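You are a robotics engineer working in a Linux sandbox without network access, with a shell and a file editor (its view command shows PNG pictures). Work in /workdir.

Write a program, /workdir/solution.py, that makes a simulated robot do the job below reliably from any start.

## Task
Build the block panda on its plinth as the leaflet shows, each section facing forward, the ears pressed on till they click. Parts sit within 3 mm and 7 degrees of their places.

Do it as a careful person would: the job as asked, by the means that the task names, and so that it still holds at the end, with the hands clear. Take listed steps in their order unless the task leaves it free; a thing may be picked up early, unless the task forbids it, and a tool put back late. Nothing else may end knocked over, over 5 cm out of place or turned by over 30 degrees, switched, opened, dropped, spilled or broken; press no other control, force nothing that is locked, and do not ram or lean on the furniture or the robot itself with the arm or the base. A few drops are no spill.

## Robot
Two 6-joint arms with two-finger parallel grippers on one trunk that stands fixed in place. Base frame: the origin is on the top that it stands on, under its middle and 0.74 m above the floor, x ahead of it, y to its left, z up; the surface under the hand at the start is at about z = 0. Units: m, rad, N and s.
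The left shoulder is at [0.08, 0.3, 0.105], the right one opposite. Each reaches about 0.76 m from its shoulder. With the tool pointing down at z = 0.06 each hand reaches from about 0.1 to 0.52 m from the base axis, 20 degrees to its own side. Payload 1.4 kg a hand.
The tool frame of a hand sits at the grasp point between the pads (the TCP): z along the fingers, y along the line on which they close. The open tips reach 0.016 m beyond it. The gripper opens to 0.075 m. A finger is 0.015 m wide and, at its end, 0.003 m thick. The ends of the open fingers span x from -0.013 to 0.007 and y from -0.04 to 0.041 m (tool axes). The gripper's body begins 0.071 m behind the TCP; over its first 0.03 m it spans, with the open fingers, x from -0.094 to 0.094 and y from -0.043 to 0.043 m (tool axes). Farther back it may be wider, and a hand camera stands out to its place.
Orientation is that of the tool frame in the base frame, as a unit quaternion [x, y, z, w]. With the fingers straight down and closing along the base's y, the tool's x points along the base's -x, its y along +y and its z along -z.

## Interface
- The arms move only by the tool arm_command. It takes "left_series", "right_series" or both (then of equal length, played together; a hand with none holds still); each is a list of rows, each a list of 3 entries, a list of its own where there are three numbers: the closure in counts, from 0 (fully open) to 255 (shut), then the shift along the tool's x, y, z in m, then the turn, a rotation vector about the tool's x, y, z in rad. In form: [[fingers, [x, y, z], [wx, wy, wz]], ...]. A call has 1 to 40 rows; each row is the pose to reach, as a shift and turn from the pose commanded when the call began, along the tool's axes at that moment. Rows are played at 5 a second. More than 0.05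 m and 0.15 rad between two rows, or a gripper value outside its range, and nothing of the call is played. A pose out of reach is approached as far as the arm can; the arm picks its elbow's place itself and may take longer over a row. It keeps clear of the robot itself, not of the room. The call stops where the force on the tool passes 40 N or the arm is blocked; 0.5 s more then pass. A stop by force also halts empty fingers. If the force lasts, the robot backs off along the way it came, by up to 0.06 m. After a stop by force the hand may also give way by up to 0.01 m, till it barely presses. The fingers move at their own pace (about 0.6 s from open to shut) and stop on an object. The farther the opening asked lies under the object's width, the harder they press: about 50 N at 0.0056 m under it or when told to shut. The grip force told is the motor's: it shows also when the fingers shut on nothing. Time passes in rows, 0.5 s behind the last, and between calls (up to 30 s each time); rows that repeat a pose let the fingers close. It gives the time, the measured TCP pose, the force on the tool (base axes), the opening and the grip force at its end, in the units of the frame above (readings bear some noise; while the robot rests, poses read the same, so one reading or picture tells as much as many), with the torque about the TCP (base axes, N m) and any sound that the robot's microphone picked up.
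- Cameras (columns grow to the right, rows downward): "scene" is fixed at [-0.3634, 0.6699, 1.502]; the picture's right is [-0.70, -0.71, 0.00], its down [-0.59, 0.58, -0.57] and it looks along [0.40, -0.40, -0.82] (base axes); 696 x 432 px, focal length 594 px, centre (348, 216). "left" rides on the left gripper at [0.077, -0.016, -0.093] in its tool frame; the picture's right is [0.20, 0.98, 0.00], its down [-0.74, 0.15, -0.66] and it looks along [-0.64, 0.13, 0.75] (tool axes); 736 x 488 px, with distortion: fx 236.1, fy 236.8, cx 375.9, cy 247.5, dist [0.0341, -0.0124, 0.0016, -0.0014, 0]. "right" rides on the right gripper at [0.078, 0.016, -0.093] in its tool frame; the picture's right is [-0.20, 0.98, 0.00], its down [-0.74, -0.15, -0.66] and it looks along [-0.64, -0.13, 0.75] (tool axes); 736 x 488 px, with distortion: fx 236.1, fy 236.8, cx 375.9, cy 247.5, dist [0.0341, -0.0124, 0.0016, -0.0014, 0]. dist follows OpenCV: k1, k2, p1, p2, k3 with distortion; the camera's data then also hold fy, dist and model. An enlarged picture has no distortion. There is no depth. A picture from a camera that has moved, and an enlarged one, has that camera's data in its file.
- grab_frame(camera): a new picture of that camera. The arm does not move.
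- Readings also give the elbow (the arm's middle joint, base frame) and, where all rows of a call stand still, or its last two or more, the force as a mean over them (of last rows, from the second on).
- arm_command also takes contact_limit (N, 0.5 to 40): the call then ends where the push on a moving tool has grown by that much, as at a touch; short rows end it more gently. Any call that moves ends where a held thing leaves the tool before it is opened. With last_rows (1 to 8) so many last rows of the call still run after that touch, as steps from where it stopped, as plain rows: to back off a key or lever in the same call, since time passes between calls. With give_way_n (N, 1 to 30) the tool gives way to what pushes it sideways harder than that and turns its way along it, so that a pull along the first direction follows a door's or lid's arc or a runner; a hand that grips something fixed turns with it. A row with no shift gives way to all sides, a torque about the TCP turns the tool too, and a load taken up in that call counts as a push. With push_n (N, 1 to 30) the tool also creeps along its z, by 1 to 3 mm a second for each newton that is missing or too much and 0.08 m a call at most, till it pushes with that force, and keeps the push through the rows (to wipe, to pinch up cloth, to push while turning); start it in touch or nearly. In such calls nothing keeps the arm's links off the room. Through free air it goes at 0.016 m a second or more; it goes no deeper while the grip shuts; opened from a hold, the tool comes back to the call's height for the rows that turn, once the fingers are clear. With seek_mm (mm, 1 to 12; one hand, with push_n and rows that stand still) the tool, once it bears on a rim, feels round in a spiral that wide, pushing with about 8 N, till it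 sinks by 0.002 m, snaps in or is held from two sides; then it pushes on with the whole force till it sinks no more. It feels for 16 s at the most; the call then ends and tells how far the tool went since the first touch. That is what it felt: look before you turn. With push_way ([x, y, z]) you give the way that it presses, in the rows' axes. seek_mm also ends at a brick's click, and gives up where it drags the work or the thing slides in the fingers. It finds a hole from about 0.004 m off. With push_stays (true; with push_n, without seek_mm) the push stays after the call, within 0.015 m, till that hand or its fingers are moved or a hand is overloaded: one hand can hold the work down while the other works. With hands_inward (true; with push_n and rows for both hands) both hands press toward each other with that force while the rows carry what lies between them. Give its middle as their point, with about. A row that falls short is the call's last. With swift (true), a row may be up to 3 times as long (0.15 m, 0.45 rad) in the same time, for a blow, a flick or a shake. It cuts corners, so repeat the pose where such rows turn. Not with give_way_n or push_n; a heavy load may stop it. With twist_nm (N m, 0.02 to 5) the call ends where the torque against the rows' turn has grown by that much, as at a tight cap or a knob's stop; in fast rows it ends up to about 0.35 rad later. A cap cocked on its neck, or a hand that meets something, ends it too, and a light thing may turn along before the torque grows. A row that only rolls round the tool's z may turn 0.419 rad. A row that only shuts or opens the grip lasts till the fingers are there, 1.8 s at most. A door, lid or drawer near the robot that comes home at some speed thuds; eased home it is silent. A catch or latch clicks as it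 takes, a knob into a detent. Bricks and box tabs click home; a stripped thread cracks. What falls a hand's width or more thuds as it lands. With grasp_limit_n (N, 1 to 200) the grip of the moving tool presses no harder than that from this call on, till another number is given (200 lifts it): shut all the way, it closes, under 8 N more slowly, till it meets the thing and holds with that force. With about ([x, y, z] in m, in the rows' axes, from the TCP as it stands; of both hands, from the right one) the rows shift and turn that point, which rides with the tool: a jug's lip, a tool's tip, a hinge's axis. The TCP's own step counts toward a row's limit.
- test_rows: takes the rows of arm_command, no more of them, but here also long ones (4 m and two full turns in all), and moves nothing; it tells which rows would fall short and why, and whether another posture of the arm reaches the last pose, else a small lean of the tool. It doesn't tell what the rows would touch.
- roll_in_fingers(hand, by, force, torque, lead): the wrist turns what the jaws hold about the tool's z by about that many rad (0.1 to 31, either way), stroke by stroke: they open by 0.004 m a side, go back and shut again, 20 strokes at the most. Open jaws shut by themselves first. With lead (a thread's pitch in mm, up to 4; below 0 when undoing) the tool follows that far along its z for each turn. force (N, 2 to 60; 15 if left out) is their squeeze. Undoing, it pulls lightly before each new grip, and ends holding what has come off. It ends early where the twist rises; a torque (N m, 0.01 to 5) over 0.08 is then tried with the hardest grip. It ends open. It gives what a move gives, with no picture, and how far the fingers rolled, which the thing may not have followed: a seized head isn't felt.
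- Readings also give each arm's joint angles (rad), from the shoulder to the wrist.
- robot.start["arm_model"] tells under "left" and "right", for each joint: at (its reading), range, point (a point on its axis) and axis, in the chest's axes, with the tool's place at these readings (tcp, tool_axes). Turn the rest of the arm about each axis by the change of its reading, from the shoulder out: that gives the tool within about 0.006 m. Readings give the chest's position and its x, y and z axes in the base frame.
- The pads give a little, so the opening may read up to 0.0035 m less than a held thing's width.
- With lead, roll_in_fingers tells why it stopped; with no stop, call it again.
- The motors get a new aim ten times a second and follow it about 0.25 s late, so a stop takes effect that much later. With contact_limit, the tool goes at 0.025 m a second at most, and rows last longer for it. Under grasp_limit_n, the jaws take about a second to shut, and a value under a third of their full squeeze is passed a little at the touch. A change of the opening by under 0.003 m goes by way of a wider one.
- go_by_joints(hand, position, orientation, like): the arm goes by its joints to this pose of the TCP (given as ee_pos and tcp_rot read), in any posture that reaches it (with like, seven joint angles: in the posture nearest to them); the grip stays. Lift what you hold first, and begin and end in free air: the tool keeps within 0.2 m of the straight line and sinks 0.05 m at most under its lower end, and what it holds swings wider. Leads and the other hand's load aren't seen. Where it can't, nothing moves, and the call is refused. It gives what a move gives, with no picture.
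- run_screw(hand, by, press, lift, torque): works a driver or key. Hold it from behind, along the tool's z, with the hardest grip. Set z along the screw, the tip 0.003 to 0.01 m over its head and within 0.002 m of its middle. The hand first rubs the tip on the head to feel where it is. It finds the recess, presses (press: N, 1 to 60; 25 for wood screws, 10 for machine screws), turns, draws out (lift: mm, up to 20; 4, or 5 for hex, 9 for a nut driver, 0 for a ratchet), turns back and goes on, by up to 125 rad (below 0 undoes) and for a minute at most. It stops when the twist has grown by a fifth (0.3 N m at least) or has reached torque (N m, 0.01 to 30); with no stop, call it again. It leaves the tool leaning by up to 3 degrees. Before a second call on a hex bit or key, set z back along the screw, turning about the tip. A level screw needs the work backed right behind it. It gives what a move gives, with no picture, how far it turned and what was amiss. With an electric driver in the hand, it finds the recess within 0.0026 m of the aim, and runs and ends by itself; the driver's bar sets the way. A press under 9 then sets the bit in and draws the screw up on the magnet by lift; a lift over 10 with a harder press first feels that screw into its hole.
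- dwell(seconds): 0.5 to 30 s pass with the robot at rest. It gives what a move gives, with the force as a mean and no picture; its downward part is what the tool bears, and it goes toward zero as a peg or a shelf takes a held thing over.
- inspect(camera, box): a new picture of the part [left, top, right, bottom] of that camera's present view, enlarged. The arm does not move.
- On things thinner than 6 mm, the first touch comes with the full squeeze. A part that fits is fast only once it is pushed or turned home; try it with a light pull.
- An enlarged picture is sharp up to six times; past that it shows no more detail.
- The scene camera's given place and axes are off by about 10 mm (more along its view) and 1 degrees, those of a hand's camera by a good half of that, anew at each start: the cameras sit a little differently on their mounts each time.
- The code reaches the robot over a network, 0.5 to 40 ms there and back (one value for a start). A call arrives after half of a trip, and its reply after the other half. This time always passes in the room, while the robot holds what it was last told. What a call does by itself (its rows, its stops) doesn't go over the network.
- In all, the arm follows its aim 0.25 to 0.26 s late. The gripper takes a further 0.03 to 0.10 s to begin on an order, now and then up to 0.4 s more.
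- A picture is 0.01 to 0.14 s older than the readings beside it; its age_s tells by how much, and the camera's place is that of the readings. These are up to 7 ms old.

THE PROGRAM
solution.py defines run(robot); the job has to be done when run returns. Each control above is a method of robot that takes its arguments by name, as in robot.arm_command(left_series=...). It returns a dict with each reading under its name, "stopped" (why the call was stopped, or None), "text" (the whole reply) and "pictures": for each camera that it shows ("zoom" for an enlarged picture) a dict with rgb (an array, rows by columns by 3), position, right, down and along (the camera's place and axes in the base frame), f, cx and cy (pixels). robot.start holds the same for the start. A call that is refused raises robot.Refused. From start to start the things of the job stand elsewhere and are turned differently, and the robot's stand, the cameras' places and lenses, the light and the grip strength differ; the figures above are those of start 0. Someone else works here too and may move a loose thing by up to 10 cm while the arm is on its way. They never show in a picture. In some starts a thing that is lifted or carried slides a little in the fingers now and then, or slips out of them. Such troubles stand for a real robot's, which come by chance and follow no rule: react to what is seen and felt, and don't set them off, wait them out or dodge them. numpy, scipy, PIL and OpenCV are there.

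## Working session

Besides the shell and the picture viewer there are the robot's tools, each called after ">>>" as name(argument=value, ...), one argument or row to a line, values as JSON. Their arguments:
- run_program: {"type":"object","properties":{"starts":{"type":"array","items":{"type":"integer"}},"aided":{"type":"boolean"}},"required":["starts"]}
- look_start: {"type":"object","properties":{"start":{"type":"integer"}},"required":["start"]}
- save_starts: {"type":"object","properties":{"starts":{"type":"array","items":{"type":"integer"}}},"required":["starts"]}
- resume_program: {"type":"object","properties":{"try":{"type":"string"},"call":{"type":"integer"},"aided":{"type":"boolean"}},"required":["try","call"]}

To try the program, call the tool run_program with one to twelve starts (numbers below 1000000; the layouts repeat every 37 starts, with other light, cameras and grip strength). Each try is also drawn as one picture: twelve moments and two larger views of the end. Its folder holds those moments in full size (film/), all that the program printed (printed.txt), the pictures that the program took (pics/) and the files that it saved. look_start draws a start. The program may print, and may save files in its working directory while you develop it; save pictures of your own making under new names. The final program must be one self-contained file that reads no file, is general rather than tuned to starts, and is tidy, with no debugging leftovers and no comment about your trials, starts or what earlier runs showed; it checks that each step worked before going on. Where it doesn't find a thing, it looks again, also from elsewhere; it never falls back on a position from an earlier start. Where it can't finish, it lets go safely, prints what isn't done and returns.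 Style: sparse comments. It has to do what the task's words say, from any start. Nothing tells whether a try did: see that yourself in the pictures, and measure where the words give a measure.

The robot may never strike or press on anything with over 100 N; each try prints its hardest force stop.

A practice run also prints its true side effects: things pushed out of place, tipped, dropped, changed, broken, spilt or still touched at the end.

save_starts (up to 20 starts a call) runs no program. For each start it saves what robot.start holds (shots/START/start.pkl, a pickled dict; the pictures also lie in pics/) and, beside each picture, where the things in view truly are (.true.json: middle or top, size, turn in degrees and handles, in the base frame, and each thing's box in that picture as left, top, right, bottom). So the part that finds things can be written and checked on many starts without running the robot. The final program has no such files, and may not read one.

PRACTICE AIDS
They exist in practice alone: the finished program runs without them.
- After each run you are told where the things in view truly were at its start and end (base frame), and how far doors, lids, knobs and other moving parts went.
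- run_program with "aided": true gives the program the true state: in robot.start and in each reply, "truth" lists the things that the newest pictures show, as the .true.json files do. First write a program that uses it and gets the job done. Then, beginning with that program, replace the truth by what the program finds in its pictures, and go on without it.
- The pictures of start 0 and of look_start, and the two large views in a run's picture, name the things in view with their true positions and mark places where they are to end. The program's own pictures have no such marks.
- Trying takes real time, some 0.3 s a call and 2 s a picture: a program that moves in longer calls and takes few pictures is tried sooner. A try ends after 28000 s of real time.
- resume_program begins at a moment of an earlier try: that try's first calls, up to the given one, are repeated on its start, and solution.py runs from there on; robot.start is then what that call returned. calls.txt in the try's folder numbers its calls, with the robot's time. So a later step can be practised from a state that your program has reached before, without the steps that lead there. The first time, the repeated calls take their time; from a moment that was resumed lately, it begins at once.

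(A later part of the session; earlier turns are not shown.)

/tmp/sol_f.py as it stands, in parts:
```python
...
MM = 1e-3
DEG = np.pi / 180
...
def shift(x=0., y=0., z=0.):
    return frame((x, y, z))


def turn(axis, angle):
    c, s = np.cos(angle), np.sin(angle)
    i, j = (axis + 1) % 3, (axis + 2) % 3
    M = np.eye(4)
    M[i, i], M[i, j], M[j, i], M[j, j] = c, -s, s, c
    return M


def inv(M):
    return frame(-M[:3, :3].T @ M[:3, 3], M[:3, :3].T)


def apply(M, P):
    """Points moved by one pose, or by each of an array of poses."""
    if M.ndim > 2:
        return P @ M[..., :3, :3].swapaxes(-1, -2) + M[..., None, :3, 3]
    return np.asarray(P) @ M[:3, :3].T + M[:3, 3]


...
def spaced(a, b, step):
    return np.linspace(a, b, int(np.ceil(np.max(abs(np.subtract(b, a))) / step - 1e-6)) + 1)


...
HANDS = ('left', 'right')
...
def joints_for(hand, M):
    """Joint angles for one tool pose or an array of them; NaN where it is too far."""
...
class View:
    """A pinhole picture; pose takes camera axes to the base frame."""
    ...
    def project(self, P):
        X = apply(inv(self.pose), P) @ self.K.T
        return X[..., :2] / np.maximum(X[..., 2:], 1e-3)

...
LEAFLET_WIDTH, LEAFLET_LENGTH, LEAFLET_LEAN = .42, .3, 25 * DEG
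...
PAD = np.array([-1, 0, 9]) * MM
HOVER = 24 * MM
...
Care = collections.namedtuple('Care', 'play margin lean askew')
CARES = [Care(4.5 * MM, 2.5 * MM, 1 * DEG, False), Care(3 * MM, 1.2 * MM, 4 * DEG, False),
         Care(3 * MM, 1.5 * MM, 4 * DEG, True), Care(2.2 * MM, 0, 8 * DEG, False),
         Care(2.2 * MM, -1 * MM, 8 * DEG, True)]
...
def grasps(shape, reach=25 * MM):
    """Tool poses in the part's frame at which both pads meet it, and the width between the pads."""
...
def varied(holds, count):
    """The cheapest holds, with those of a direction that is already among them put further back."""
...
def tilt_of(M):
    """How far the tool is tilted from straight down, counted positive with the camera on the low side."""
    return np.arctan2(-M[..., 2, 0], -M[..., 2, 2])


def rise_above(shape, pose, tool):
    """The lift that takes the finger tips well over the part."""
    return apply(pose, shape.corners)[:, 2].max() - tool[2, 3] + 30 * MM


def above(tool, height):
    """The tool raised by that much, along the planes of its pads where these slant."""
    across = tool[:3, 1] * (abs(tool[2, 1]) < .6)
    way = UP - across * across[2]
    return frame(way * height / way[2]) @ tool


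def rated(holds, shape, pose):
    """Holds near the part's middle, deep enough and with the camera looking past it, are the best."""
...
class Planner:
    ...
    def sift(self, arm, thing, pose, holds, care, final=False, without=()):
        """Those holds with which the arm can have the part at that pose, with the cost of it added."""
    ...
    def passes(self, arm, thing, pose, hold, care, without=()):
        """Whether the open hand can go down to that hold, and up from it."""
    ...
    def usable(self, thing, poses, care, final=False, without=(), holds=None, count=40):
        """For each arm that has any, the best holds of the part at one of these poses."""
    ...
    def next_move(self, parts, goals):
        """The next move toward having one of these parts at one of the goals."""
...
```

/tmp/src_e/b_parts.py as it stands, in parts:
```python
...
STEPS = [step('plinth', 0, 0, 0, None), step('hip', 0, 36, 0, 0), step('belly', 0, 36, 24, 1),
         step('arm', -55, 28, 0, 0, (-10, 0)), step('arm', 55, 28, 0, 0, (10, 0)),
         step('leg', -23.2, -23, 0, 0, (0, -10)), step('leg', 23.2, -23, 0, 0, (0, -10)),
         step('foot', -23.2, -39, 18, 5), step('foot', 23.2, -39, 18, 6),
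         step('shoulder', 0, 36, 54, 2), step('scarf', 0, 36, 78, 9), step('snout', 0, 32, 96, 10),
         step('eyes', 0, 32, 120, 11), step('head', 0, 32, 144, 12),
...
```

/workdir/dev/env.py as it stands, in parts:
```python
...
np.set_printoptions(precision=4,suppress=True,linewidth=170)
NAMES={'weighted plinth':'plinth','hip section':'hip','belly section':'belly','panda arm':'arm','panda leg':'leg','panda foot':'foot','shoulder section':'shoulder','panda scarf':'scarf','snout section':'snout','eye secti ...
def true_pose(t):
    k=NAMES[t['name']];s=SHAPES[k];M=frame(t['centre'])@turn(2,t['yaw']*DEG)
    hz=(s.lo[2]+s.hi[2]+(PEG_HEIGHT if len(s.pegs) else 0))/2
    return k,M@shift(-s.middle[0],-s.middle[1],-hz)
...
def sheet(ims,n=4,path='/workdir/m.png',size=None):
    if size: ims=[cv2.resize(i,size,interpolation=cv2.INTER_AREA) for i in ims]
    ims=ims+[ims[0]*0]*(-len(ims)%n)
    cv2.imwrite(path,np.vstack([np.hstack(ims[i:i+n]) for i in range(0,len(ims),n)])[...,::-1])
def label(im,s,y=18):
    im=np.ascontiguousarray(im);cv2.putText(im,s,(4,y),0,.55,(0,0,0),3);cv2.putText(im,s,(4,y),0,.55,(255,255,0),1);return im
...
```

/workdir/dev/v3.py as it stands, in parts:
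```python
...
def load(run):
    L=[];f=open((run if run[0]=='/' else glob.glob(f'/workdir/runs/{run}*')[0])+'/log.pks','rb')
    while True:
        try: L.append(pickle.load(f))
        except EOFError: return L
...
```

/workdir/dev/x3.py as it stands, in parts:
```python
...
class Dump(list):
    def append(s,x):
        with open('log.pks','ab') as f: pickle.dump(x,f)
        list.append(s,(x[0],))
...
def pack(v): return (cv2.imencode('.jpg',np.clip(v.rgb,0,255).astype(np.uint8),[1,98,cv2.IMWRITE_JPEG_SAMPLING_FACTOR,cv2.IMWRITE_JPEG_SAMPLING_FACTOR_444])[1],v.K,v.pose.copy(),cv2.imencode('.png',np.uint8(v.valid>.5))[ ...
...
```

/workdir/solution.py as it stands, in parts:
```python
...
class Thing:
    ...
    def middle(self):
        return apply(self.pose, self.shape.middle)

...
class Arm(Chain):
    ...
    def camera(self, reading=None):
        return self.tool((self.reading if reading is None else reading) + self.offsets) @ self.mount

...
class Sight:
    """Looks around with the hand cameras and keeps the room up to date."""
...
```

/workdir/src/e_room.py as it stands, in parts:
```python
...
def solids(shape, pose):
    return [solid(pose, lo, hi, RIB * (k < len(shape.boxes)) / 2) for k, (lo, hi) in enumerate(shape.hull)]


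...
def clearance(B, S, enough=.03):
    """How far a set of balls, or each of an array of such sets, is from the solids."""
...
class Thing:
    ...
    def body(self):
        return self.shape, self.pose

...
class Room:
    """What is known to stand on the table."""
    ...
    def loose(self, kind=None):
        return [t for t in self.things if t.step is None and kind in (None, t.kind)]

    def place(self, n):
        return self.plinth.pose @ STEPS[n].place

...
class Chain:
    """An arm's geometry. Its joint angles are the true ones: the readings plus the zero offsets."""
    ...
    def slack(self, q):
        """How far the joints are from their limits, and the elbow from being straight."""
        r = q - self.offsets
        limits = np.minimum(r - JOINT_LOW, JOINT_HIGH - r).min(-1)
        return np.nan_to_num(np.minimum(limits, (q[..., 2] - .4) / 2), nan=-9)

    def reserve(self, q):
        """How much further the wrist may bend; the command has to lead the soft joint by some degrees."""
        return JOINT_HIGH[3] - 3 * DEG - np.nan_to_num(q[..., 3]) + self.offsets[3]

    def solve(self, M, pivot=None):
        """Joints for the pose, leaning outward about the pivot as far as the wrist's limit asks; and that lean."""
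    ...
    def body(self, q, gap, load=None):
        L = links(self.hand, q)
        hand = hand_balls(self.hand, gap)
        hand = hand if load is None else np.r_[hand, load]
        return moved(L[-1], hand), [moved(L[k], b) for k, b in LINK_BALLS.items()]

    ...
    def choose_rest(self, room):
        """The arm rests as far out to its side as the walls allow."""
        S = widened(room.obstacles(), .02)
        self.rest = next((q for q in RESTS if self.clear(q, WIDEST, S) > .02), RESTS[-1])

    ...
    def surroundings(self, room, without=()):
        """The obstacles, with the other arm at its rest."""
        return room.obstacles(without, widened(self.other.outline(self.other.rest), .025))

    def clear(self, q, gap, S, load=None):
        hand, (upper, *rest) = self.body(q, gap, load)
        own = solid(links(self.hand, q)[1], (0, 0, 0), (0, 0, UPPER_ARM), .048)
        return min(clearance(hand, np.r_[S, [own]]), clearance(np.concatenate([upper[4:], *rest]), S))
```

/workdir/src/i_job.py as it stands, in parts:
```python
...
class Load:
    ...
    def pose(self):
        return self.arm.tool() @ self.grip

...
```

```bash
cd /workdir; cat dev/t12.py; sed -n '/def recheck/,$p' src/h_sight.py
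```

```text
exec(open('/workdir/dev/env.py').read());exec(open('/workdir/dev/lay.py').read())
def room_of(st):
    L=layout(st);room=Room();room.floor[:]=1
    room.things=[Thing(*true_pose(t)) for t in L if t['name'] in NAMES]
    best=None
    for x in (.345,.295):
        for y in np.arange(-.145,.31,.05):
            room.mat=shift(x,y);e=sum(abs(apply(t.pose,t.shape.corners)[:,2].min()-room.level(t.middle()))>.004 for t in room.things)+abs(y-room.things[0].pose[1,3])*3+abs(x+.02-room.things[0].pose[0,3])*3
            if best is None or e<best[0]: best=(e,x,y)
    room.plinth=room.things[0];room.plinth.step=0;room.mat=shift(*best[1:]);room.leaflet=shift(best[1]+.19,best[2])
    if st in (2,9): room.leaflet=shift(.535,{2:-.025,9:-.07}[st])
    for t in room.things: t.pose[2,3]+=(room.level(t.middle()) if t.step is None else .009)-apply(t.pose,t.shape.corners)[:,2].min()
    return room
Chain.may_reach=lambda s,M,m: s.clear(s.solve(M)[0],.06,KEEP_OUT)>0
if __name__=='__main__':
  rng=np.random.default_rng(int(sys.argv[1]))
  for st in map(int,sys.argv[2:] or range(20)):
    room=room_of(st);arms=[Chain(h) for h in HANDS];P=Planner(room,arms);pl=room.things[0];out=[];t0=time.time()
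    for a,b in zip(arms,arms[::-1]): a.other=b;a.offsets=rng.normal(size=6)*2*DEG*(sys.argv[1]!='0');a.choose_rest(room);a.q=a.rest
    for n,s in enumerate(STEPS[1:],1):
        goal=pl.pose@s.place;res='';c=[t for t in room.things if t.kind==s.kind and t.step is None]
        if not c: room.things.append(Thing(s.kind,goal));room.things[-1].step=n;out.append('none');continue
        for _ in range(5):
            m=p=P.next_move(c,[goal]+[goal@HALF_TURN]*(s.kind in SYMMETRIC))
            if not m: t=c[0];res+='FAIL'+str(t.middle().round(2));break
            t=p.thing;final=p.final;a=p.arm;res+='*'*CARES.index(p.care)+('' if t in c else '('+t.kind+')')+a.hand[0]
            tool=t.pose@p.hold['pose'];q=a.solve(shift(z=rise_above(t.shape,t.pose,tool))@tool)[0]
            r=P.route(a,q,p.hold['width']+2*p.care.play);res+='!' if r is None else str(len(r))
            a.q=a.solve(shift(z=.02)@tool)[0]
            q=a.solve(frame(apply(frame(R=goal[:3,:3]),s.aside)*final+[0,0,HOVER])@p.goal@p.hold['pose'])[0]
            r=None if q is None else P.route(a,q,p.hold['width'],moved(inv(p.hold['pose']),part_balls(t.shape)));res+='!' if r is None else str(len(r))
            t.pose=p.goal;tool=t.pose@p.hold['pose'];a.q=a.solve(shift(z=rise_above(t.shape,t.pose,tool))@tool)[0]
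            r=P.route(a,a.rest,p.hold['width']+2*p.care.play);res+='!' if r is None else '';a.q=a.rest
            if final: break
        t.pose=goal;t.step=n;out.append(res)
    print('%2d'%st,' '.join(out),round(time.time()-t0,1),flush=True)
    def recheck(self, arm, view):
        """Fits the loose things that should show in a whole picture, and forgets those that are gone."""
        for thing in list(self.room.things if self.learning else self.room.loose()):
            u, v = view.project(thing.middle()).astype(int)
            distance = norm(thing.middle() - view.pose[:3, 3])
            if not (0 <= u < view.size[0] and 0 <= v < view.size[1] and view.valid[v, u] and distance < .36):
                continue
            steep = view.pose[2, 3] - thing.middle()[2] > .45 * distance
            near = view.facing(thing.middle(), thing.shape.radius + .02, max(2 * PIXEL, thing.shape.radius / 100))
            others = self.neighbours(near, [thing])
            if match(near.scaled(.5), [thing.body()], others).seen < .85:
                continue
            rigid = Rigid(thing.pose, [(thing.shape, HERE)], spread([5, 5, 3], [2, 2, 4]))
            align(near, [rigid], others, QUICK)
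            m = match(near.scaled(.5), rigid.placed(), others)
            if m.colour > .8 and m.edges > .2 and steep:
                if self.learning or apart(rigid.pose, thing.pose) > 6 * MM:
                    self.learn(arm, thing, rigid, view.pose)
            elif m.colour < (.8 if steep else .4) and m.edges < .2 and thing.step is None:
                self.forget(thing)

    def forget(self, thing):
        self.room.things.remove(thing)
        self.suspect(thing.middle())

    def suspect(self, point):
        """Has the search begin around there."""
        self.room.floor[norm(GRID - point * [1, 1, 0]) < .05] = 0
        self.wanted += 10 * np.exp(-(norm(CELLS - point * [1, 1, 0]) / .12) ** 2)
        self.puzzles = [p for p in self.puzzles if norm((p - point)[:2]) > .15]

    def missing(self):
        return KIT - collections.Counter(t.kind for t in self.room.things + self.room.held)

    def admit(self, arm, guess, lead):
        """Enters a part into the room, in the stead of any that was thought to lie there."""
        thing = Thing(guess.kind, guess.rigid.pose)
        thing.lead = lead
        self.room.things = [t for t in self.room.things if t.step is not None or not thing.overlaps(t)] + [thing]
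        self.learn(arm, thing, guess.rigid, arm.camera())
        return thing

    def scan(self, arm):
        """Takes in what the camera shows from where it is."""
        view = self.overview(arm)
        self.recheck(arm, view)
        self.settle(view, arm)
        self.note_floor(arm, view)
        tried = []
        for _ in range(12):
            fresh = (b for b in self.blobs(view) if b[2] != BROWN and all(norm(b[0] - p) > .02 for p in tried))
            patch = next(fresh, None)
            if patch is None:
                break
            point, radius, colour, whole = patch
            tried.append(point)
            failures = sum(norm(p - point) < .04 for p in self.puzzles)
            kinds = [k for k in KINDS_OF[colour] if KIT[k] > sum(t.kind == k for t in self.room.built().values())]
            if not kinds or failures > 2 and not set(kinds) & set(self.missing()):
                continue
            best, lead = self.identify(arm, point, radius, kinds) if whole else (None, 0)
            if best and best.match.seen > .8 and best.match.edges > .25:
                self.admit(arm, best, lead)
                self.settle(view, arm)
            else:
                hopeless = whole and (not best or best.match.edges < .1)
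                self.wanted += (norm(CELLS - point * [1, 1, 0]) < .03) * (.5 if hopeless else 3) / (1 + failures) ** 3
                self.puzzles.append(point)

    def second_look(self, thing):
        """Looks at a doubtful part from its front or back."""
        thing.looks += 1
        arm = self.look_at(np.r_[[thing.middle()], around(thing.middle(), thing.shape.radius * .7)], thing.pose[:3, 1])
        if arm:
            colour = next(c for c in KINDS_OF if thing.kind in KINDS_OF[c])
            best, lead = self.identify(arm, thing.middle(), thing.shape.radius, KINDS_OF[colour], [thing])
            if not best or best.match.edges < .12:
                self.forget(thing)
            elif best.match.seen > .8 and best.match.edges > .25:
                same = alike(best, Guess(0, thing.kind, thing, None))
                if same or lead > thing.lead / 2:
                    self.room.things.remove(thing)
                    self.admit(arm, best, lead + thing.lead * same).looks = thing.looks
            self.scan(arm)

    def search(self, enough, views=40):
        """Looks around till that holds and no part is in doubt; tells whether it holds."""
        for n in range(views):
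            count = collections.Counter(t.kind for t in self.room.things)
            doubtful = [t for t in self.room.loose() if t.looks < 3 and (t.lead < SURE or count[t.kind] > KIT[t.kind])]
            if doubtful and (enough() or sum(count.values()) >= len(STEPS)):
                self.second_look(min(doubtful, key=lambda t: (t.looks, t.lead)))
            elif enough():
                return True
            else:
                if n % 20 == 19:
                    self.breadth = min(self.breadth + .1, .76)
                    self.wanted += self.likelihood()
                self.explore(self.wanted)
        return enough()

    def find_fallen(self, kind, point):
        """Looks whether a part that fell from there lies on what is built, and has the search begin below."""
        self.suspect(point)
        tops = [apply(t.pose, UP * (t.shape.hi[2] + .012)) for n, t in self.room.built().items() if n]
        for top in sorted(tops, key=lambda top: norm(top - point)):
            if kind in self.missing() and norm((top - point)[:2]) < .08 and self.room.level(top + UP) < top[2]:
                arm = self.look_at(np.r_[[top], around(top, .03)])
                best, lead = self.identify(arm, top, 1, [kind]) if arm else (None, 0)
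                if best and best.match.seen > .8 and best.match.edges > .25:
                    self.admit(arm, best, lead)

    def likelihood(self):
        """How likely a part is in each cell of the table."""
        away = abs(CELLS - self.room.mat[:3, 3] + [.045, 0, 0])
        behind = (abs(apply(inv(self.room.leaflet), CELLS)[:, :2] - [.2, 0]) < [.2, LEAFLET_WIDTH / 2]).all(1)
        return np.exp(-(away[:, 0] / .36) ** 4 - (away[:, 1] / self.breadth) ** 6) * ~behind + 1e-4

    def explore(self, wanted, arms=None):
        """Takes the view that shows the most of what is wanted."""
        wanted = wanted * self.in_zone(CELLS)
        targets = self.planner.rng.choice(CELLS, 500, p=wanted / wanted.sum())
        arm = self.visit(targets, lambda arm, Q: self.quality(arm, Q, targets)[0].mean(1), arms)
        if arm:
            self.scan(arm)

    def survey(self):
        self.get_bearings()
        self.wanted = self.likelihood()
        for arm in np.repeat(self.arms[::-1], 3):
            self.explore(self.wanted * (1.1 + SIDE[arm.hand] * np.tanh(CELLS[:, 1] / .1)), [arm])
        self.search(lambda: not self.missing())
        self.find_furniture()
        self.settle()
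        self.learning, self.frames = False, []

    def fit_stack(self, view, n, belief, others, starts):
        """Fits the plinth with all that is built on it, given a belief about the place of step n."""
        built, pivot = self.room.built().values(), self.room.place(n)
        stack = Rigid(pivot, [(t.shape, inv(pivot) @ t.pose) for t in built], belief)
        m = refit(view, stack, others + self.neighbours(view, built), starts, .18)
        way = offset(pivot, stack.pose)
        if m.edges < .07 or way @ belief @ way > 64:
            raise Lost('the plinth is not where it was')
        self.room.move_stack(stack.pose @ inv(STEPS[n].place))
        return m

    def find_stack(self):
        """Looks at the plinth from some way off, and searches for it if it has been moved."""
        plinth = self.room.plinth
        for n in range(6):
            spot = plinth.middle() + self.planner.rng.uniform(-.08, .08, 3) * [1, 1, 0] * (n > 1)
            arm = self.look_at(np.r_[[spot], spot + AROUND * [.06, .06, 0]], open_view=False)
            if not arm:
                continue
            view = self.picture(arm)
            small, old = view.scaled(.5), plinth.pose
            gain = gains(small)
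            trials = [slid(small, gain, plinth.shape, old @ turn(2, a), .12) for a in np.arange(-40, 41, 4) * DEG]
            for pose in (old, max(trials, key=lambda t: t[0])[1]):
                self.room.move_stack(pose)
                try:
                    if self.fit_stack(view, 0, spread([8, 8, 3], [1, 1, 4]), [], level_starts(8 * MM)).edges > .18:
                        return self.scan(arm)
                except Lost:
                    pass
            self.room.move_stack(old)
        raise Trouble('the plinth is not to be seen')

    def side_view(self, before):
        """A picture of all that is built, at right angles to those before; its pose is given in the plinth's frame."""
        plinth = self.room.plinth
        middle = apply(plinth.pose, [0, .02, .075])

        def worth(arm, Q):
            eyes = np.array([(arm.tool(q) @ arm.mount)[:3, 3] - middle for q in Q]) @ plinth.pose[:3, :3]
            side = [abs(eyes @ unit(np.cross(UP, view.pose[:3, 2]))) for view in before] or [norm(eyes[:, :2])]
            return np.minimum(np.min(side, 0) / norm(eyes), .8) ** 2 * np.minimum(norm(eyes), .32)

        arm = self.visit([middle], worth, points=[middle + .13 * UP])
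        if not arm:
            raise Trouble('no camera gets a view of the panda')
        outline = np.concatenate([apply(t.pose, t.shape.corners) for t in self.room.built().values()])
        view = arm.hide_hand(arm.shoot((outline[:, None] + .015 * AROUND).reshape(-1, 3))).facing(middle, .15, .5 * MM)
        self.fit_stack(view, SHOULDER, spread(6, 1), [], level_starts(6 * MM))
        view.pose = inv(plinth.pose) @ view.pose
        return view

    def audit(self):
        """Measures the whole panda from two sides; tells for each step how far it is off, and by what angle."""
        built, views = self.room.built(), []
        for _ in range(2):
            views.append(self.side_view(views))
        rigids = [Rigid(step.place, [(SHAPES[step.kind], HERE)], spread([.7, .7, .15], [.1, .1, 1])) for step in STEPS]
        align_jointly(views, rigids, [step.base for step in STEPS])
        plinth, errors = self.room.plinth.pose, []
        for n, r in enumerate(rigids):
            built[n].pose = plinth @ r.pose
            others = [other.placed()[0] for other in rigids if other is not r]
            shown = [m.edges for m in (match(view, r.placed(), others) for view in views) if m.seen > .3]
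            d = offset(r.expected, r.pose)
            errors.append((np.inf if max(shown, default=1) < .05 else norm(d[:3]), norm(d[3:])))
        return errors
```

View /workdir/runs/041_start29/film.png

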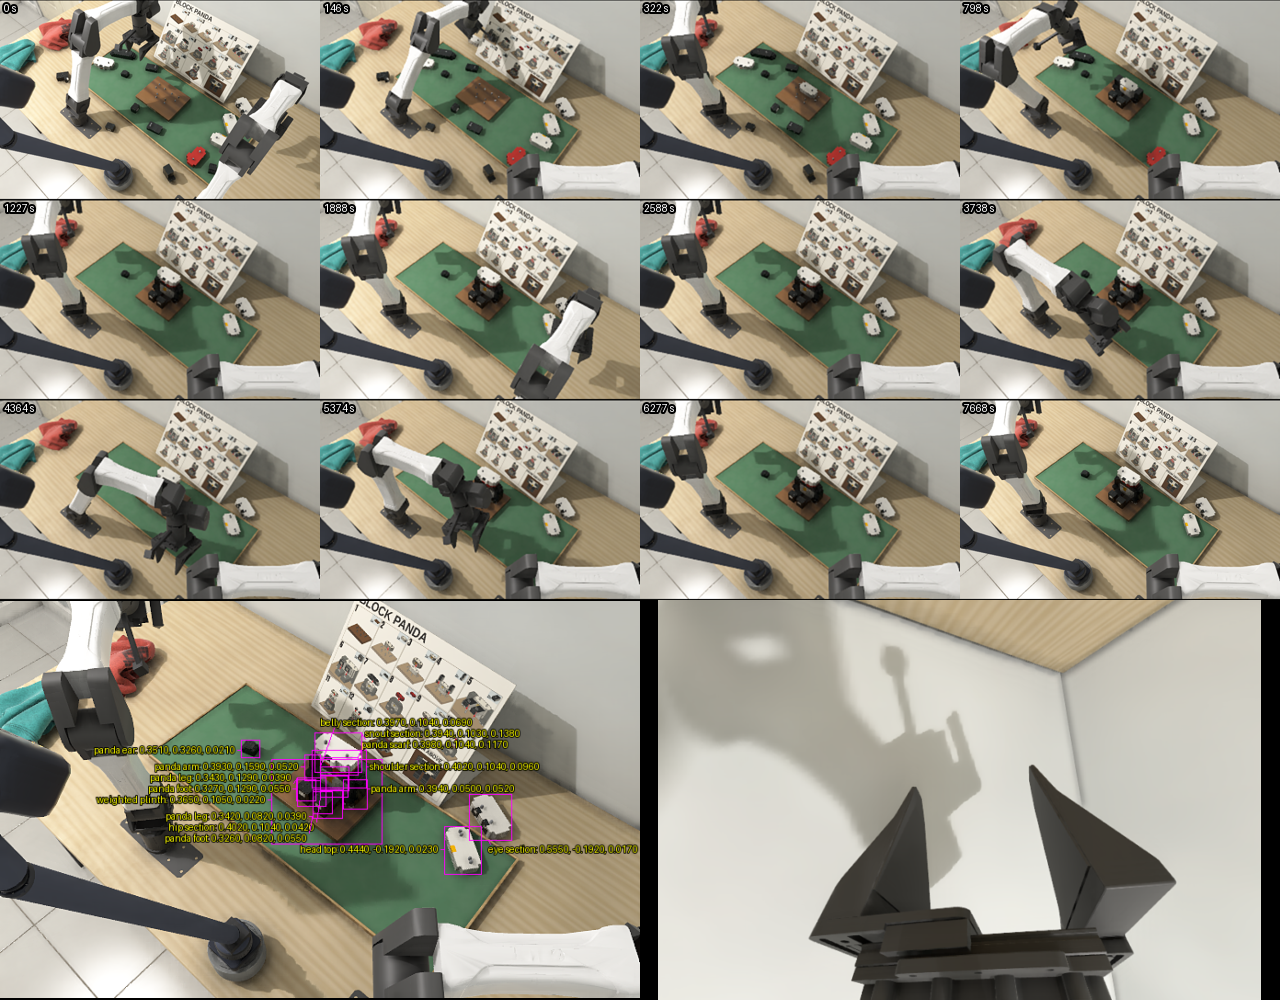

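View /workdir/runs/041_start27/film.png

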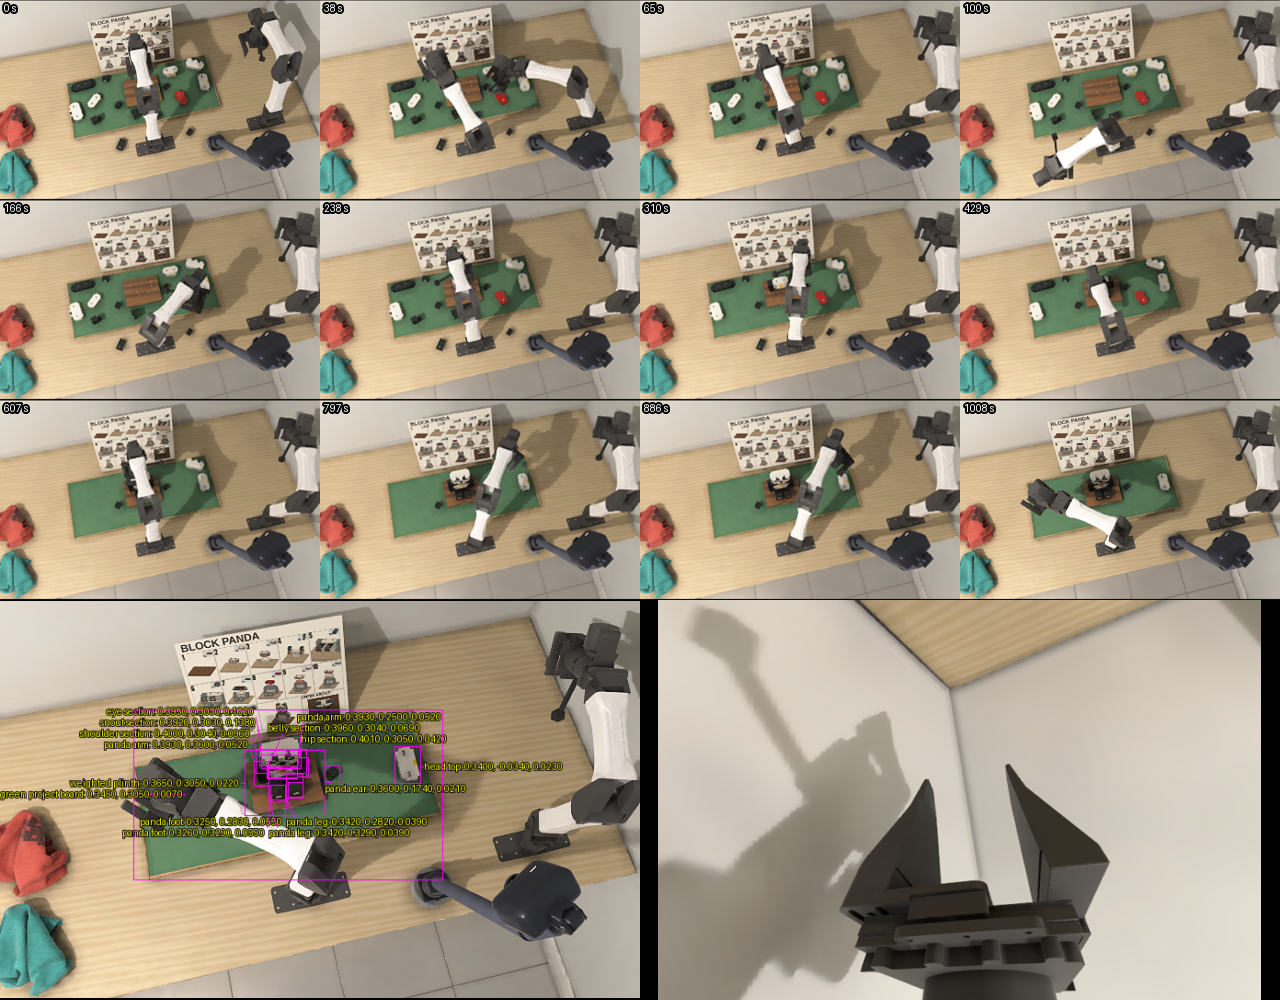

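```bash
cd /workdir && cat > dev/t20.py <<'E'
exec(open('/workdir/dev/env.py').read())
Chain.may_reach=lambda s,M,m: True
def mk(py,n,loose,seed,leaf=(0,0)):
    room=Room();room.floor[:]=1
    room.plinth=Thing(*true_pose(dict(name='weighted plinth',centre=[.365,py,.022],yaw=-90)));room.plinth.step=0;room.things=[room.plinth]
    room.mat=shift(.345,py);room.leaflet=shift(.535+leaf[0],py+leaf[1])
    for k in range(1,n):
        t=Thing(STEPS[k].kind,room.place(k));t.step=k;room.things.append(t)
    for name,c,y in loose: room.things.append(Thing(*true_pose(dict(name=name,centre=c,yaw=y))))
    arms=[Chain(h) for h in HANDS];rng=np.random.default_rng(seed)
    for a,b in zip(arms,arms[::-1]): a.other=b;a.offsets=rng.normal(size=6)*2*DEG*(seed>0);a.choose_rest(room);a.q=a.rest
    return room,arms,Planner(room,arms)
def show(p): return p and (p.thing.kind,p.arm.hand,p.final,CARES.index(p.care),round(tilt_of(p.goal@p.hold['pose'])/DEG))
if __name__=='__main__':
  if sys.argv[1]=='27':
    for seed,o3,lx in ((0,0,0),(0,-3,0),(0,-6,0),(0,0,-.02),(0,-3,-.02)):
        room,arms,P=mk(.305,13,[('head top',[.34,-.034,.023],-2),('panda ear',[.314,.446,.021],140),('panda ear',[.36,.174,.021],119)],seed,(lx,0))
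        arms[0].offsets[3]=o3*DEG;h=room.loose('head')[0];t0=time.time()
        print(o3,lx,'goal',[{a.hand:len(v) for a,v in P.usable(h,[room.place(13)],c,True,count=3).items()} for c in CARES],'take',{a.hand:len(v) for a,v in P.usable(h,[h.pose],CARES[0],count=3).items()},show(P.next_move([h],[room.place(13)])),round(time.time()-t0,1),flush=True)
  else:
    for ly in (0,-.02,-.04,-.06):
        room,arms,P=mk(.105,12,[('eye section',[.555,-.192,.017],-120),('head top',[.444,-.192,.023],-131),('panda ear',[.351,.326,.021],-75),('panda ear',[.241,-.24,.021],-154)],0,(0,ly))
        t0=time.time();print('29',ly,show(P.next_move(room.loose('eyes'),[room.place(12)])),round(time.time()-t0,1),flush=True)
E
(timeout 50 python dev/t20.py 27 & timeout 50 python dev/t20.py 29; wait); grep -n "HEAD\b" src/b_parts.py; grep -n "'head'\|'eyes'" src/b_parts.py
```

```text
29 0 ('eyes', 'right', True, 0, 48) 0.0
29 -0.02 ('eyes', 'right', True, 0, 48) 0.0
29 -0.04 ('eyes', 'right', True, 0, 48) 0.0
29 -0.06 ('eyes', 'right', True, 0, 48) 0.0
0 0 goal [{}, {}, {}, {}, {}] take {'left': 3, 'right': 3} None 4.7
-3 0 goal [{}, {}, {}, {}, {}] take {'left': 3, 'right': 3} None 3.7
-6 0 goal [{}, {}, {}, {}, {}] take {'left': 3, 'right': 3} None 2.9
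0 -0.02 goal [{}, {}, {}, {}, {}] take {'left': 3, 'right': 3} None 4.5
-3 -0.02 goal [{}, {}, {}, {}, {}] take {'left': 3, 'right': 3} None 3.7
172:SHOULDER, HEAD = 9, 13
150:    'eyes': brick_shape(slab('w', 12, 6, 0, 4) + mirrored(
152:    'head': brick_shape(slab('w', 12, 6, 0, 3) + [('y', -1, 1, -3, -2, 2, 3)],
170:         step('eyes', 0, 32, 120, 11), step('head', 0, 32, 144, 12),
```

```bash
cd /workdir && cat > dev/t21.py <<'E'
__name__='x';exec(open('/workdir/dev/t20.py').read())
room,arms,P=mk(.305,13,[('head top',[.34,-.034,.023],-2),('panda ear',[.314,.446,.021],140),('panda ear',[.36,.174,.021],119)],0)
h=room.loose('head')[0];pose=room.place(13);H=grasps(h.shape);M=pose@H['pose'];print(len(H),np.unique(H['width'],return_counts=True),h.shape.lo,h.shape.hi)
for arm in arms:
    k=(abs(M[:,2,1])<.6)&(M[:,2,2]<-.3);low,high=(joints_for(arm.hand,shift(z=z)@M[k]) for z in (6*MM,HOVER));res=arm.reserve(low)
    low[:,3]=high[:,3]=np.minimum(low[:,3],1);sl=np.minimum(arm.slack(low),arm.slack(high))
    ok=sl>3*DEG
    print(arm.hand,k.sum(),ok.sum(),'need lean',np.sort(-.7*res[ok]/DEG)[::max(1,ok.sum()//12)].round(1))
    if ok.any():
        i=np.flatnonzero(ok)[np.argsort(-res[ok])[:3]];print(low[i],M[k][i][:,:3,2],M[k][i][:,:3,1])
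    for c in CARES[3:]:
        s=P.sift(arm,h,pose,H,c,True);print(' sift',len(s),sum(P.passes(arm,h,pose,x,c) for x in s[:40]))
for n in (13,14,15):
    room,arms,P=mk(.305,n,[('head top',[.34,-.034,.023],-2)]*(n==13)+[('panda ear',[.36,.174,.021],119)],0)
    t=room.loose(STEPS[n].kind)[0]
    for lean in (1,4,8,12,16,20):
        print(n,lean,{a.hand:len(v) for a,v in P.usable(t,[room.place(n)],Care(3*MM,1.2*MM,lean*DEG,False),True,count=5).items()})
E
timeout 60 python dev/t21.py
```

```text
13440 (array([0.018, 0.048]), array([9240, 4200])) [-0.048 -0.024  0.   ] [0.048 0.024 0.018]
left 1750 1445 need lean [ 4.4  5.8  6.5  7.   7.5  8.2  9.  10.2 11.5 13.2 15.2 18.7 26.4]
[[ 0.194   0.311   1.3007  1.      1.8789 -1.3671]
 [ 0.1462  0.2977  1.2808  1.      1.778  -1.4214]
 [ 0.2381  0.3297  1.3203  1.      1.9772 -1.3111]] [[-0.      0.309  -0.9511]
 [-0.      0.2079 -0.9781]
 [-0.      0.4067 -0.9135]] [[1. 0. 0.]
 [1. 0. 0.]
 [1. 0. 0.]]
 sift 574 0
 sift 574 0
right 1750 7 need lean [-48.3 -47.8 -47.2 -46.8 -46.6 -46.2 -46.1]
[[ 0.9028  0.8948  0.7884  0.2801  0.9408 -0.2392]
 [ 0.9028  0.8973  0.7739  0.2921  0.9408 -0.2392]
 [ 0.9028  0.9006  0.7558  0.3069  0.9408 -0.2392]] [[-0.      0.9511 -0.309 ]
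 [-0.      0.9511 -0.309 ]
 [-0.      0.9511 -0.309 ]] [[-1. -0.  0.]
 [-1. -0.  0.]
 [-1. -0.  0.]]
 sift 7 0
 sift 7 0
13 1 {}
13 4 {}
13 8 {}
13 12 {}
13 16 {}
13 20 {}
14 1 {'left': 5}
14 4 {'left': 5}
14 8 {'left': 5}
14 12 {'left': 5}
14 16 {'left': 5}
14 20 {'left': 5}
15 1 {'left': 5, 'right': 2}
15 4 {'left': 5, 'right': 2}
15 8 {'left': 5, 'right': 2}
15 12 {'left': 5, 'right': 2}
15 16 {'left': 5, 'right': 2}
15 20 {'left': 5, 'right': 2}
```

```bash
cd /workdir && cat > dev/t21.py <<'E'
__name__='x';exec(open('/workdir/dev/t20.py').read())
room,arms,P=mk(.305,13,[('head top',[.34,-.034,.023],-2),('panda ear',[.314,.446,.021],140),('panda ear',[.36,.174,.021],119)],0)
h=room.loose('head')[0];pose=room.place(13);H=grasps(h.shape);arm=arms[0]
care=CARES[3];R=varied(rated(P.sift(arm,h,pose,H,care,True),h.shape,pose),80)
S,own=arm.surroundings(room,(h,)),np.array(solids(h.shape,pose))
for hold in R[:80:8]:
    tool,gap=pose@hold['pose'],hold['width']+2*care.play;o=[]
    for z in spaced(0,rise_above(h.shape,pose,tool),12*MM):
        q,lean=arm.solve(above(tool,z))
        o.append('None' if q is None else '%.0f/%.1f/%.1f'%(lean/DEG,arm.clear(q,gap,S)/MM,clearance(arm.body(q,gap)[0],own)/MM))
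    print(round(tilt_of(tool)/DEG),tool[:3,3],o)
    o=[]
    for z in spaced(0,rise_above(h.shape,pose,tool),12*MM):
        q,lean=arm.solve(above(tool,z),apply(above(tool,z),PAD))
        o.append('None' if q is None else '%.0f/%.1f/%.1f'%(lean/DEG,arm.clear(q,gap+.004,S)/MM,clearance(arm.body(q,gap+.004)[0],own)/MM))
    print('     pad+4',o)
E
timeout 60 python dev/t21.py
```

```text
0 [0.397 0.306 0.182] ['5/0.3/0.8', '7/4.1/-0.3', '9/14.1/-1.1', '11/21.2/6.3', '13/29.6/16.5']
     pad+4 ['5/3.1/2.8', '7/4.9/2.7', '9/14.2/2.3', '11/22.3/6.5', '13/30.0/16.2']
-6 [0.397  0.3051 0.1821] ['5/0.3/0.8', '7/3.8/-0.4', '9/13.9/-1.1', '11/21.3/6.0', '13/29.8/16.3']
     pad+4 ['5/3.0/2.8', '7/4.6/2.7', '9/14.0/2.3', '11/22.4/6.3', '13/30.0/16.0']
-12 [0.397  0.3201 0.182 ] ['4/0.4/0.9', '6/3.6/-0.3', '9/10.9/-1.1', '11/18.0/5.8', '13/27.2/16.0']
     pad+4 ['4/3.1/2.8', '6/4.5/2.7', '9/13.4/2.3', '11/19.4/6.1', '13/27.9/15.8']
12 [0.397  0.2838 0.1816] ['5/0.2/0.9', '7/3.1/-0.5', '9/9.7/-1.2', '11/17.1/5.5', '13/26.5/15.8']
     pad+4 ['5/2.9/2.7', '7/4.0/2.5', '9/12.5/2.1', '11/18.5/5.7', '13/27.1/15.4']
0 [0.397 0.298 0.182] ['5/0.3/0.8', '7/4.1/-0.4', '9/11.2/-1.1', '11/18.5/6.2', '13/27.8/16.4']
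     pad+4 ['5/3.0/2.8', '7/4.8/2.7', '9/13.8/2.3', '11/19.9/6.4', '13/28.5/16.1']
0 [0.397  0.306  0.1845] ['5/0.2/0.6', '7/5.8/-0.5', '9/15.3/-1.2', '11/21.6/6.8', '13/29.6/16.5']
     pad+4 ['5/3.0/2.7', '7/6.3/2.6', '9/15.3/2.2', '11/22.7/7.0', '13/30.0/16.2']
6 [0.397  0.3149 0.1818] ['5/0.2/0.8', '7/3.5/-0.5', '9/10.5/-1.3', '11/17.7/5.7', '13/27.0/16.0']
     pad+4 ['5/2.9/2.6', '7/4.3/2.6', '9/13.2/2.1', '11/19.1/5.9', '13/27.6/15.6']
-30 [0.397  0.2926 0.1813] ['7/-0.3/0.5', '9/2.1/-1.1', '11/8.9/-1.9', '14/16.1/4.5', '16/25.7/14.9']
     pad+4 ['7/2.6/2.3', '9/3.1/2.1', '11/11.9/1.6', '14/17.7/4.7', '16/26.4/14.6']
-6 [0.397  0.3051 0.1846] ['5/0.2/0.6', '7/5.6/-0.5', '9/15.0/-1.2', '11/21.8/6.6', '13/29.8/16.3']
     pad+4 ['5/3.0/2.8', '7/6.0/2.6', '9/15.1/2.2', '11/22.8/6.8', '13/30.0/16.0']
18 [0.397  0.3007 0.1813] ['6/-0.1/0.8', '8/2.3/-0.9', '10/11.5/-1.6', '12/19.6/4.9', '14/28.6/15.3']
     pad+4 ['6/2.7/2.4', '8/3.2/2.3', '10/12.5/1.8', '12/20.9/5.0', '14/29.4/14.8']
```

```bash
cd /workdir && cat > dev/x9.py <<'E'
_ff=Sight.find_furniture
def find_furniture(S):
    fr=[(a.camera(r),pack(v)) for a,r,v in S.frames]
    _ff(S);print('furniture',len(fr),'mat',S.room.mat[:2,3],'leaflet',S.room.leaflet[:2,3],'plinth',S.room.plinth.middle())
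    pickle.dump((fr,S.room.mat,S.room.leaflet,[(t.kind,t.pose) for t in S.room.things]),open('furn%d.pkl'%len(fr),'wb'))
Sight.find_furniture=find_furniture
E
echo "LAST=0;RESUME=None;exec(open('/workdir/dev/env.py').read());exec(open('/workdir/dev/x3.py').read());exec(open('/workdir/dev/x9.py').read())" > solution.py
```

```text
(no output)
```

>>> run_program(
  starts=[29],
)

```text
start 29: the program ran to its end; ended at 115 s after 74 calls; force stops 0; side effects: none; picture: runs/042_start29/film.png
truly, at the start (base frame, m): weighted plinth middle [0.365, 0.105, 0.022], turned -90.0 degrees; hip section middle [0.617, 0.377, 0.017], turned 91.0 degrees; belly section middle [0.352, -0.203, 0.029], turned 98.0 degrees; panda arm middle [0.15, 0.534, 0.012], turned -24.0 degrees; panda leg middle [0.462, 0.257, 0.023], turned 26.0 degrees; panda foot middle [0.245, 0.157, 0.021], turned 9.0 degrees; panda arm middle [0.122, -0.135, 0.027], turned -18.0 degrees; panda leg middle [0.229, 0.032, 0.023], turned -167.0 degrees; panda foot middle [0.116, 0.173, 0.012], turned -70.0 degrees; shoulder section middle [0.436, 0.428, 0.026], turned -64.0 degrees; panda scarf middle [0.241, -0.163, 0.023], turned 179.0 degrees; snout section middle [0.329, 0.45, 0.026], turned -67.0 degrees; eye section middle [0.555, -0.192, 0.017], turned -120.0 degrees; head top middle [0.444, -0.192, 0.023], turned -131.0 degrees; panda ear middle [0.351, 0.326, 0.021], turned -75.0 degrees; panda ear middle [0.241, -0.24, 0.021], turned -154.0 degrees
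truly, at the end (base frame, m): weighted plinth middle [0.365, 0.105, 0.022], turned -90.0 degrees; hip section middle [0.617, 0.377, 0.017], turned 91.0 degrees; belly section middle [0.352, -0.203, 0.029], turned 98.0 degrees; panda arm middle [0.15, 0.534, 0.012], turned -24.0 degrees; panda leg middle [0.462, 0.257, 0.023], turned 26.0 degrees; panda foot middle [0.245, 0.157, 0.021], turned 9.0 degrees; panda arm middle [0.122, -0.135, 0.027], turned -18.0 degrees; panda leg middle [0.229, 0.032, 0.023], turned -167.0 degrees; panda foot middle [0.116, 0.173, 0.012], turned -70.0 degrees; shoulder section middle [0.436, 0.428, 0.026], turned -64.0 degrees; panda scarf middle [0.241, -0.163, 0.023], turned 179.0 degrees; eye section middle [0.555, -0.192, 0.017], turned -120.0 degrees; head top middle [0.444, -0.192, 0.023], turned -131.0 degrees; panda ear middle [0.241, -0.24, 0.021], turned -154.0 degrees; green project board middle [0.345, 0.105, 0.007], turned -90.0 degrees; panda leaflet middle [0.624, 0.101, 0.133], turned -92.0 degrees
furniture 6 mat [0.347  0.1099] leaflet [0.527  0.1099] plinth [0.367  0.1099 0.017 ]
furniture 18 mat [0.346  0.1087] leaflet [0.511  0.1137] plinth [0.3685 0.1087 0.0172]
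n 16
survey views 18 real 235
Traceback (most recent call last):
  File "<string>", line 51, in run
  File "/workdir/src/i_job.py", line 527, in run
    job.build()
    ~~~~~~~~~^^
  File "/workdir/src/i_job.py", line 463, in build
    self.advance(n)
    ~~~~~~~~~~~~^^^
  File "<string>", line 41, in advance
KeyError: 'last'
real 235 calls 74
```

```bash
cd /workdir && cp /tmp/sol_f.py solution.py; cat > dev/t22.py <<'E'
exec(open('/workdir/dev/env.py').read())
f=sorted(glob.glob('/workdir/runs/042_start29/furn*.pkl'),key=lambda s:len(s)*1000+0)
f.sort(key=os.path.getsize);print(f)
fr,mat,leaf,things=pickle.load(open(f[-1],'rb'));ims=[]
for k,(cam,(j,K,p,v)) in enumerate(fr):
    rgb=cv2.imdecode(j,1);val=cv2.imdecode(v,0);view=View(rgb.astype(np.float32),K,cam)
    im=((rgb/255.)**.7*255*(.45+.55*val[...,None])).astype(np.uint8)
    P=apply(leaf@turn(1,LEAFLET_LEAN),np.array([[0,y,z] for y in np.linspace(-.21,.21,60) for z in (0,.3)]+[[0,y,z] for y in (-.21,.21) for z in np.linspace(0,.3,60)]))
    P=P[apply(inv(cam),P)[:,2]>.03]
    for u in view.project(P): cv2.circle(im,tuple(map(int,u.clip(-999,9999))),3,(255,0,255),-1)
    ims.append(label(im,str(k)))
sheet(ims[:25],5,size=(368,244))
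for k,p in things: print(k,Thing(k,p).middle().round(3),round(p[2,2],2))
E
python dev/t22.py
```

```text
['/workdir/runs/042_start29/furn6.pkl', '/workdir/runs/042_start29/furn18.pkl']
plinth [0.369 0.109 0.017] 1.0
belly [ 0.357 -0.2    0.024] 1.0
head [ 0.448 -0.19   0.016] 1.0
eyes [ 0.56  -0.188  0.011] 1.0
ear [ 0.246 -0.241  0.021] 1.0
scarf [ 0.245 -0.158  0.018] 1.0
arm [ 0.126 -0.132  0.027] 1.0
snout [0.332 0.455 0.021] 1.0
shoulder [0.44  0.432 0.02 ] 1.0
ear [0.355 0.331 0.021] 1.0
hip [0.621 0.383 0.012] 1.0
arm [0.149 0.543 0.013] 0.02
leg [0.464 0.26  0.016] 1.0
leg [0.231 0.037 0.019] 1.0
foot [0.25  0.161 0.021] 1.0
foot [0.117 0.176 0.012] 1.0
```

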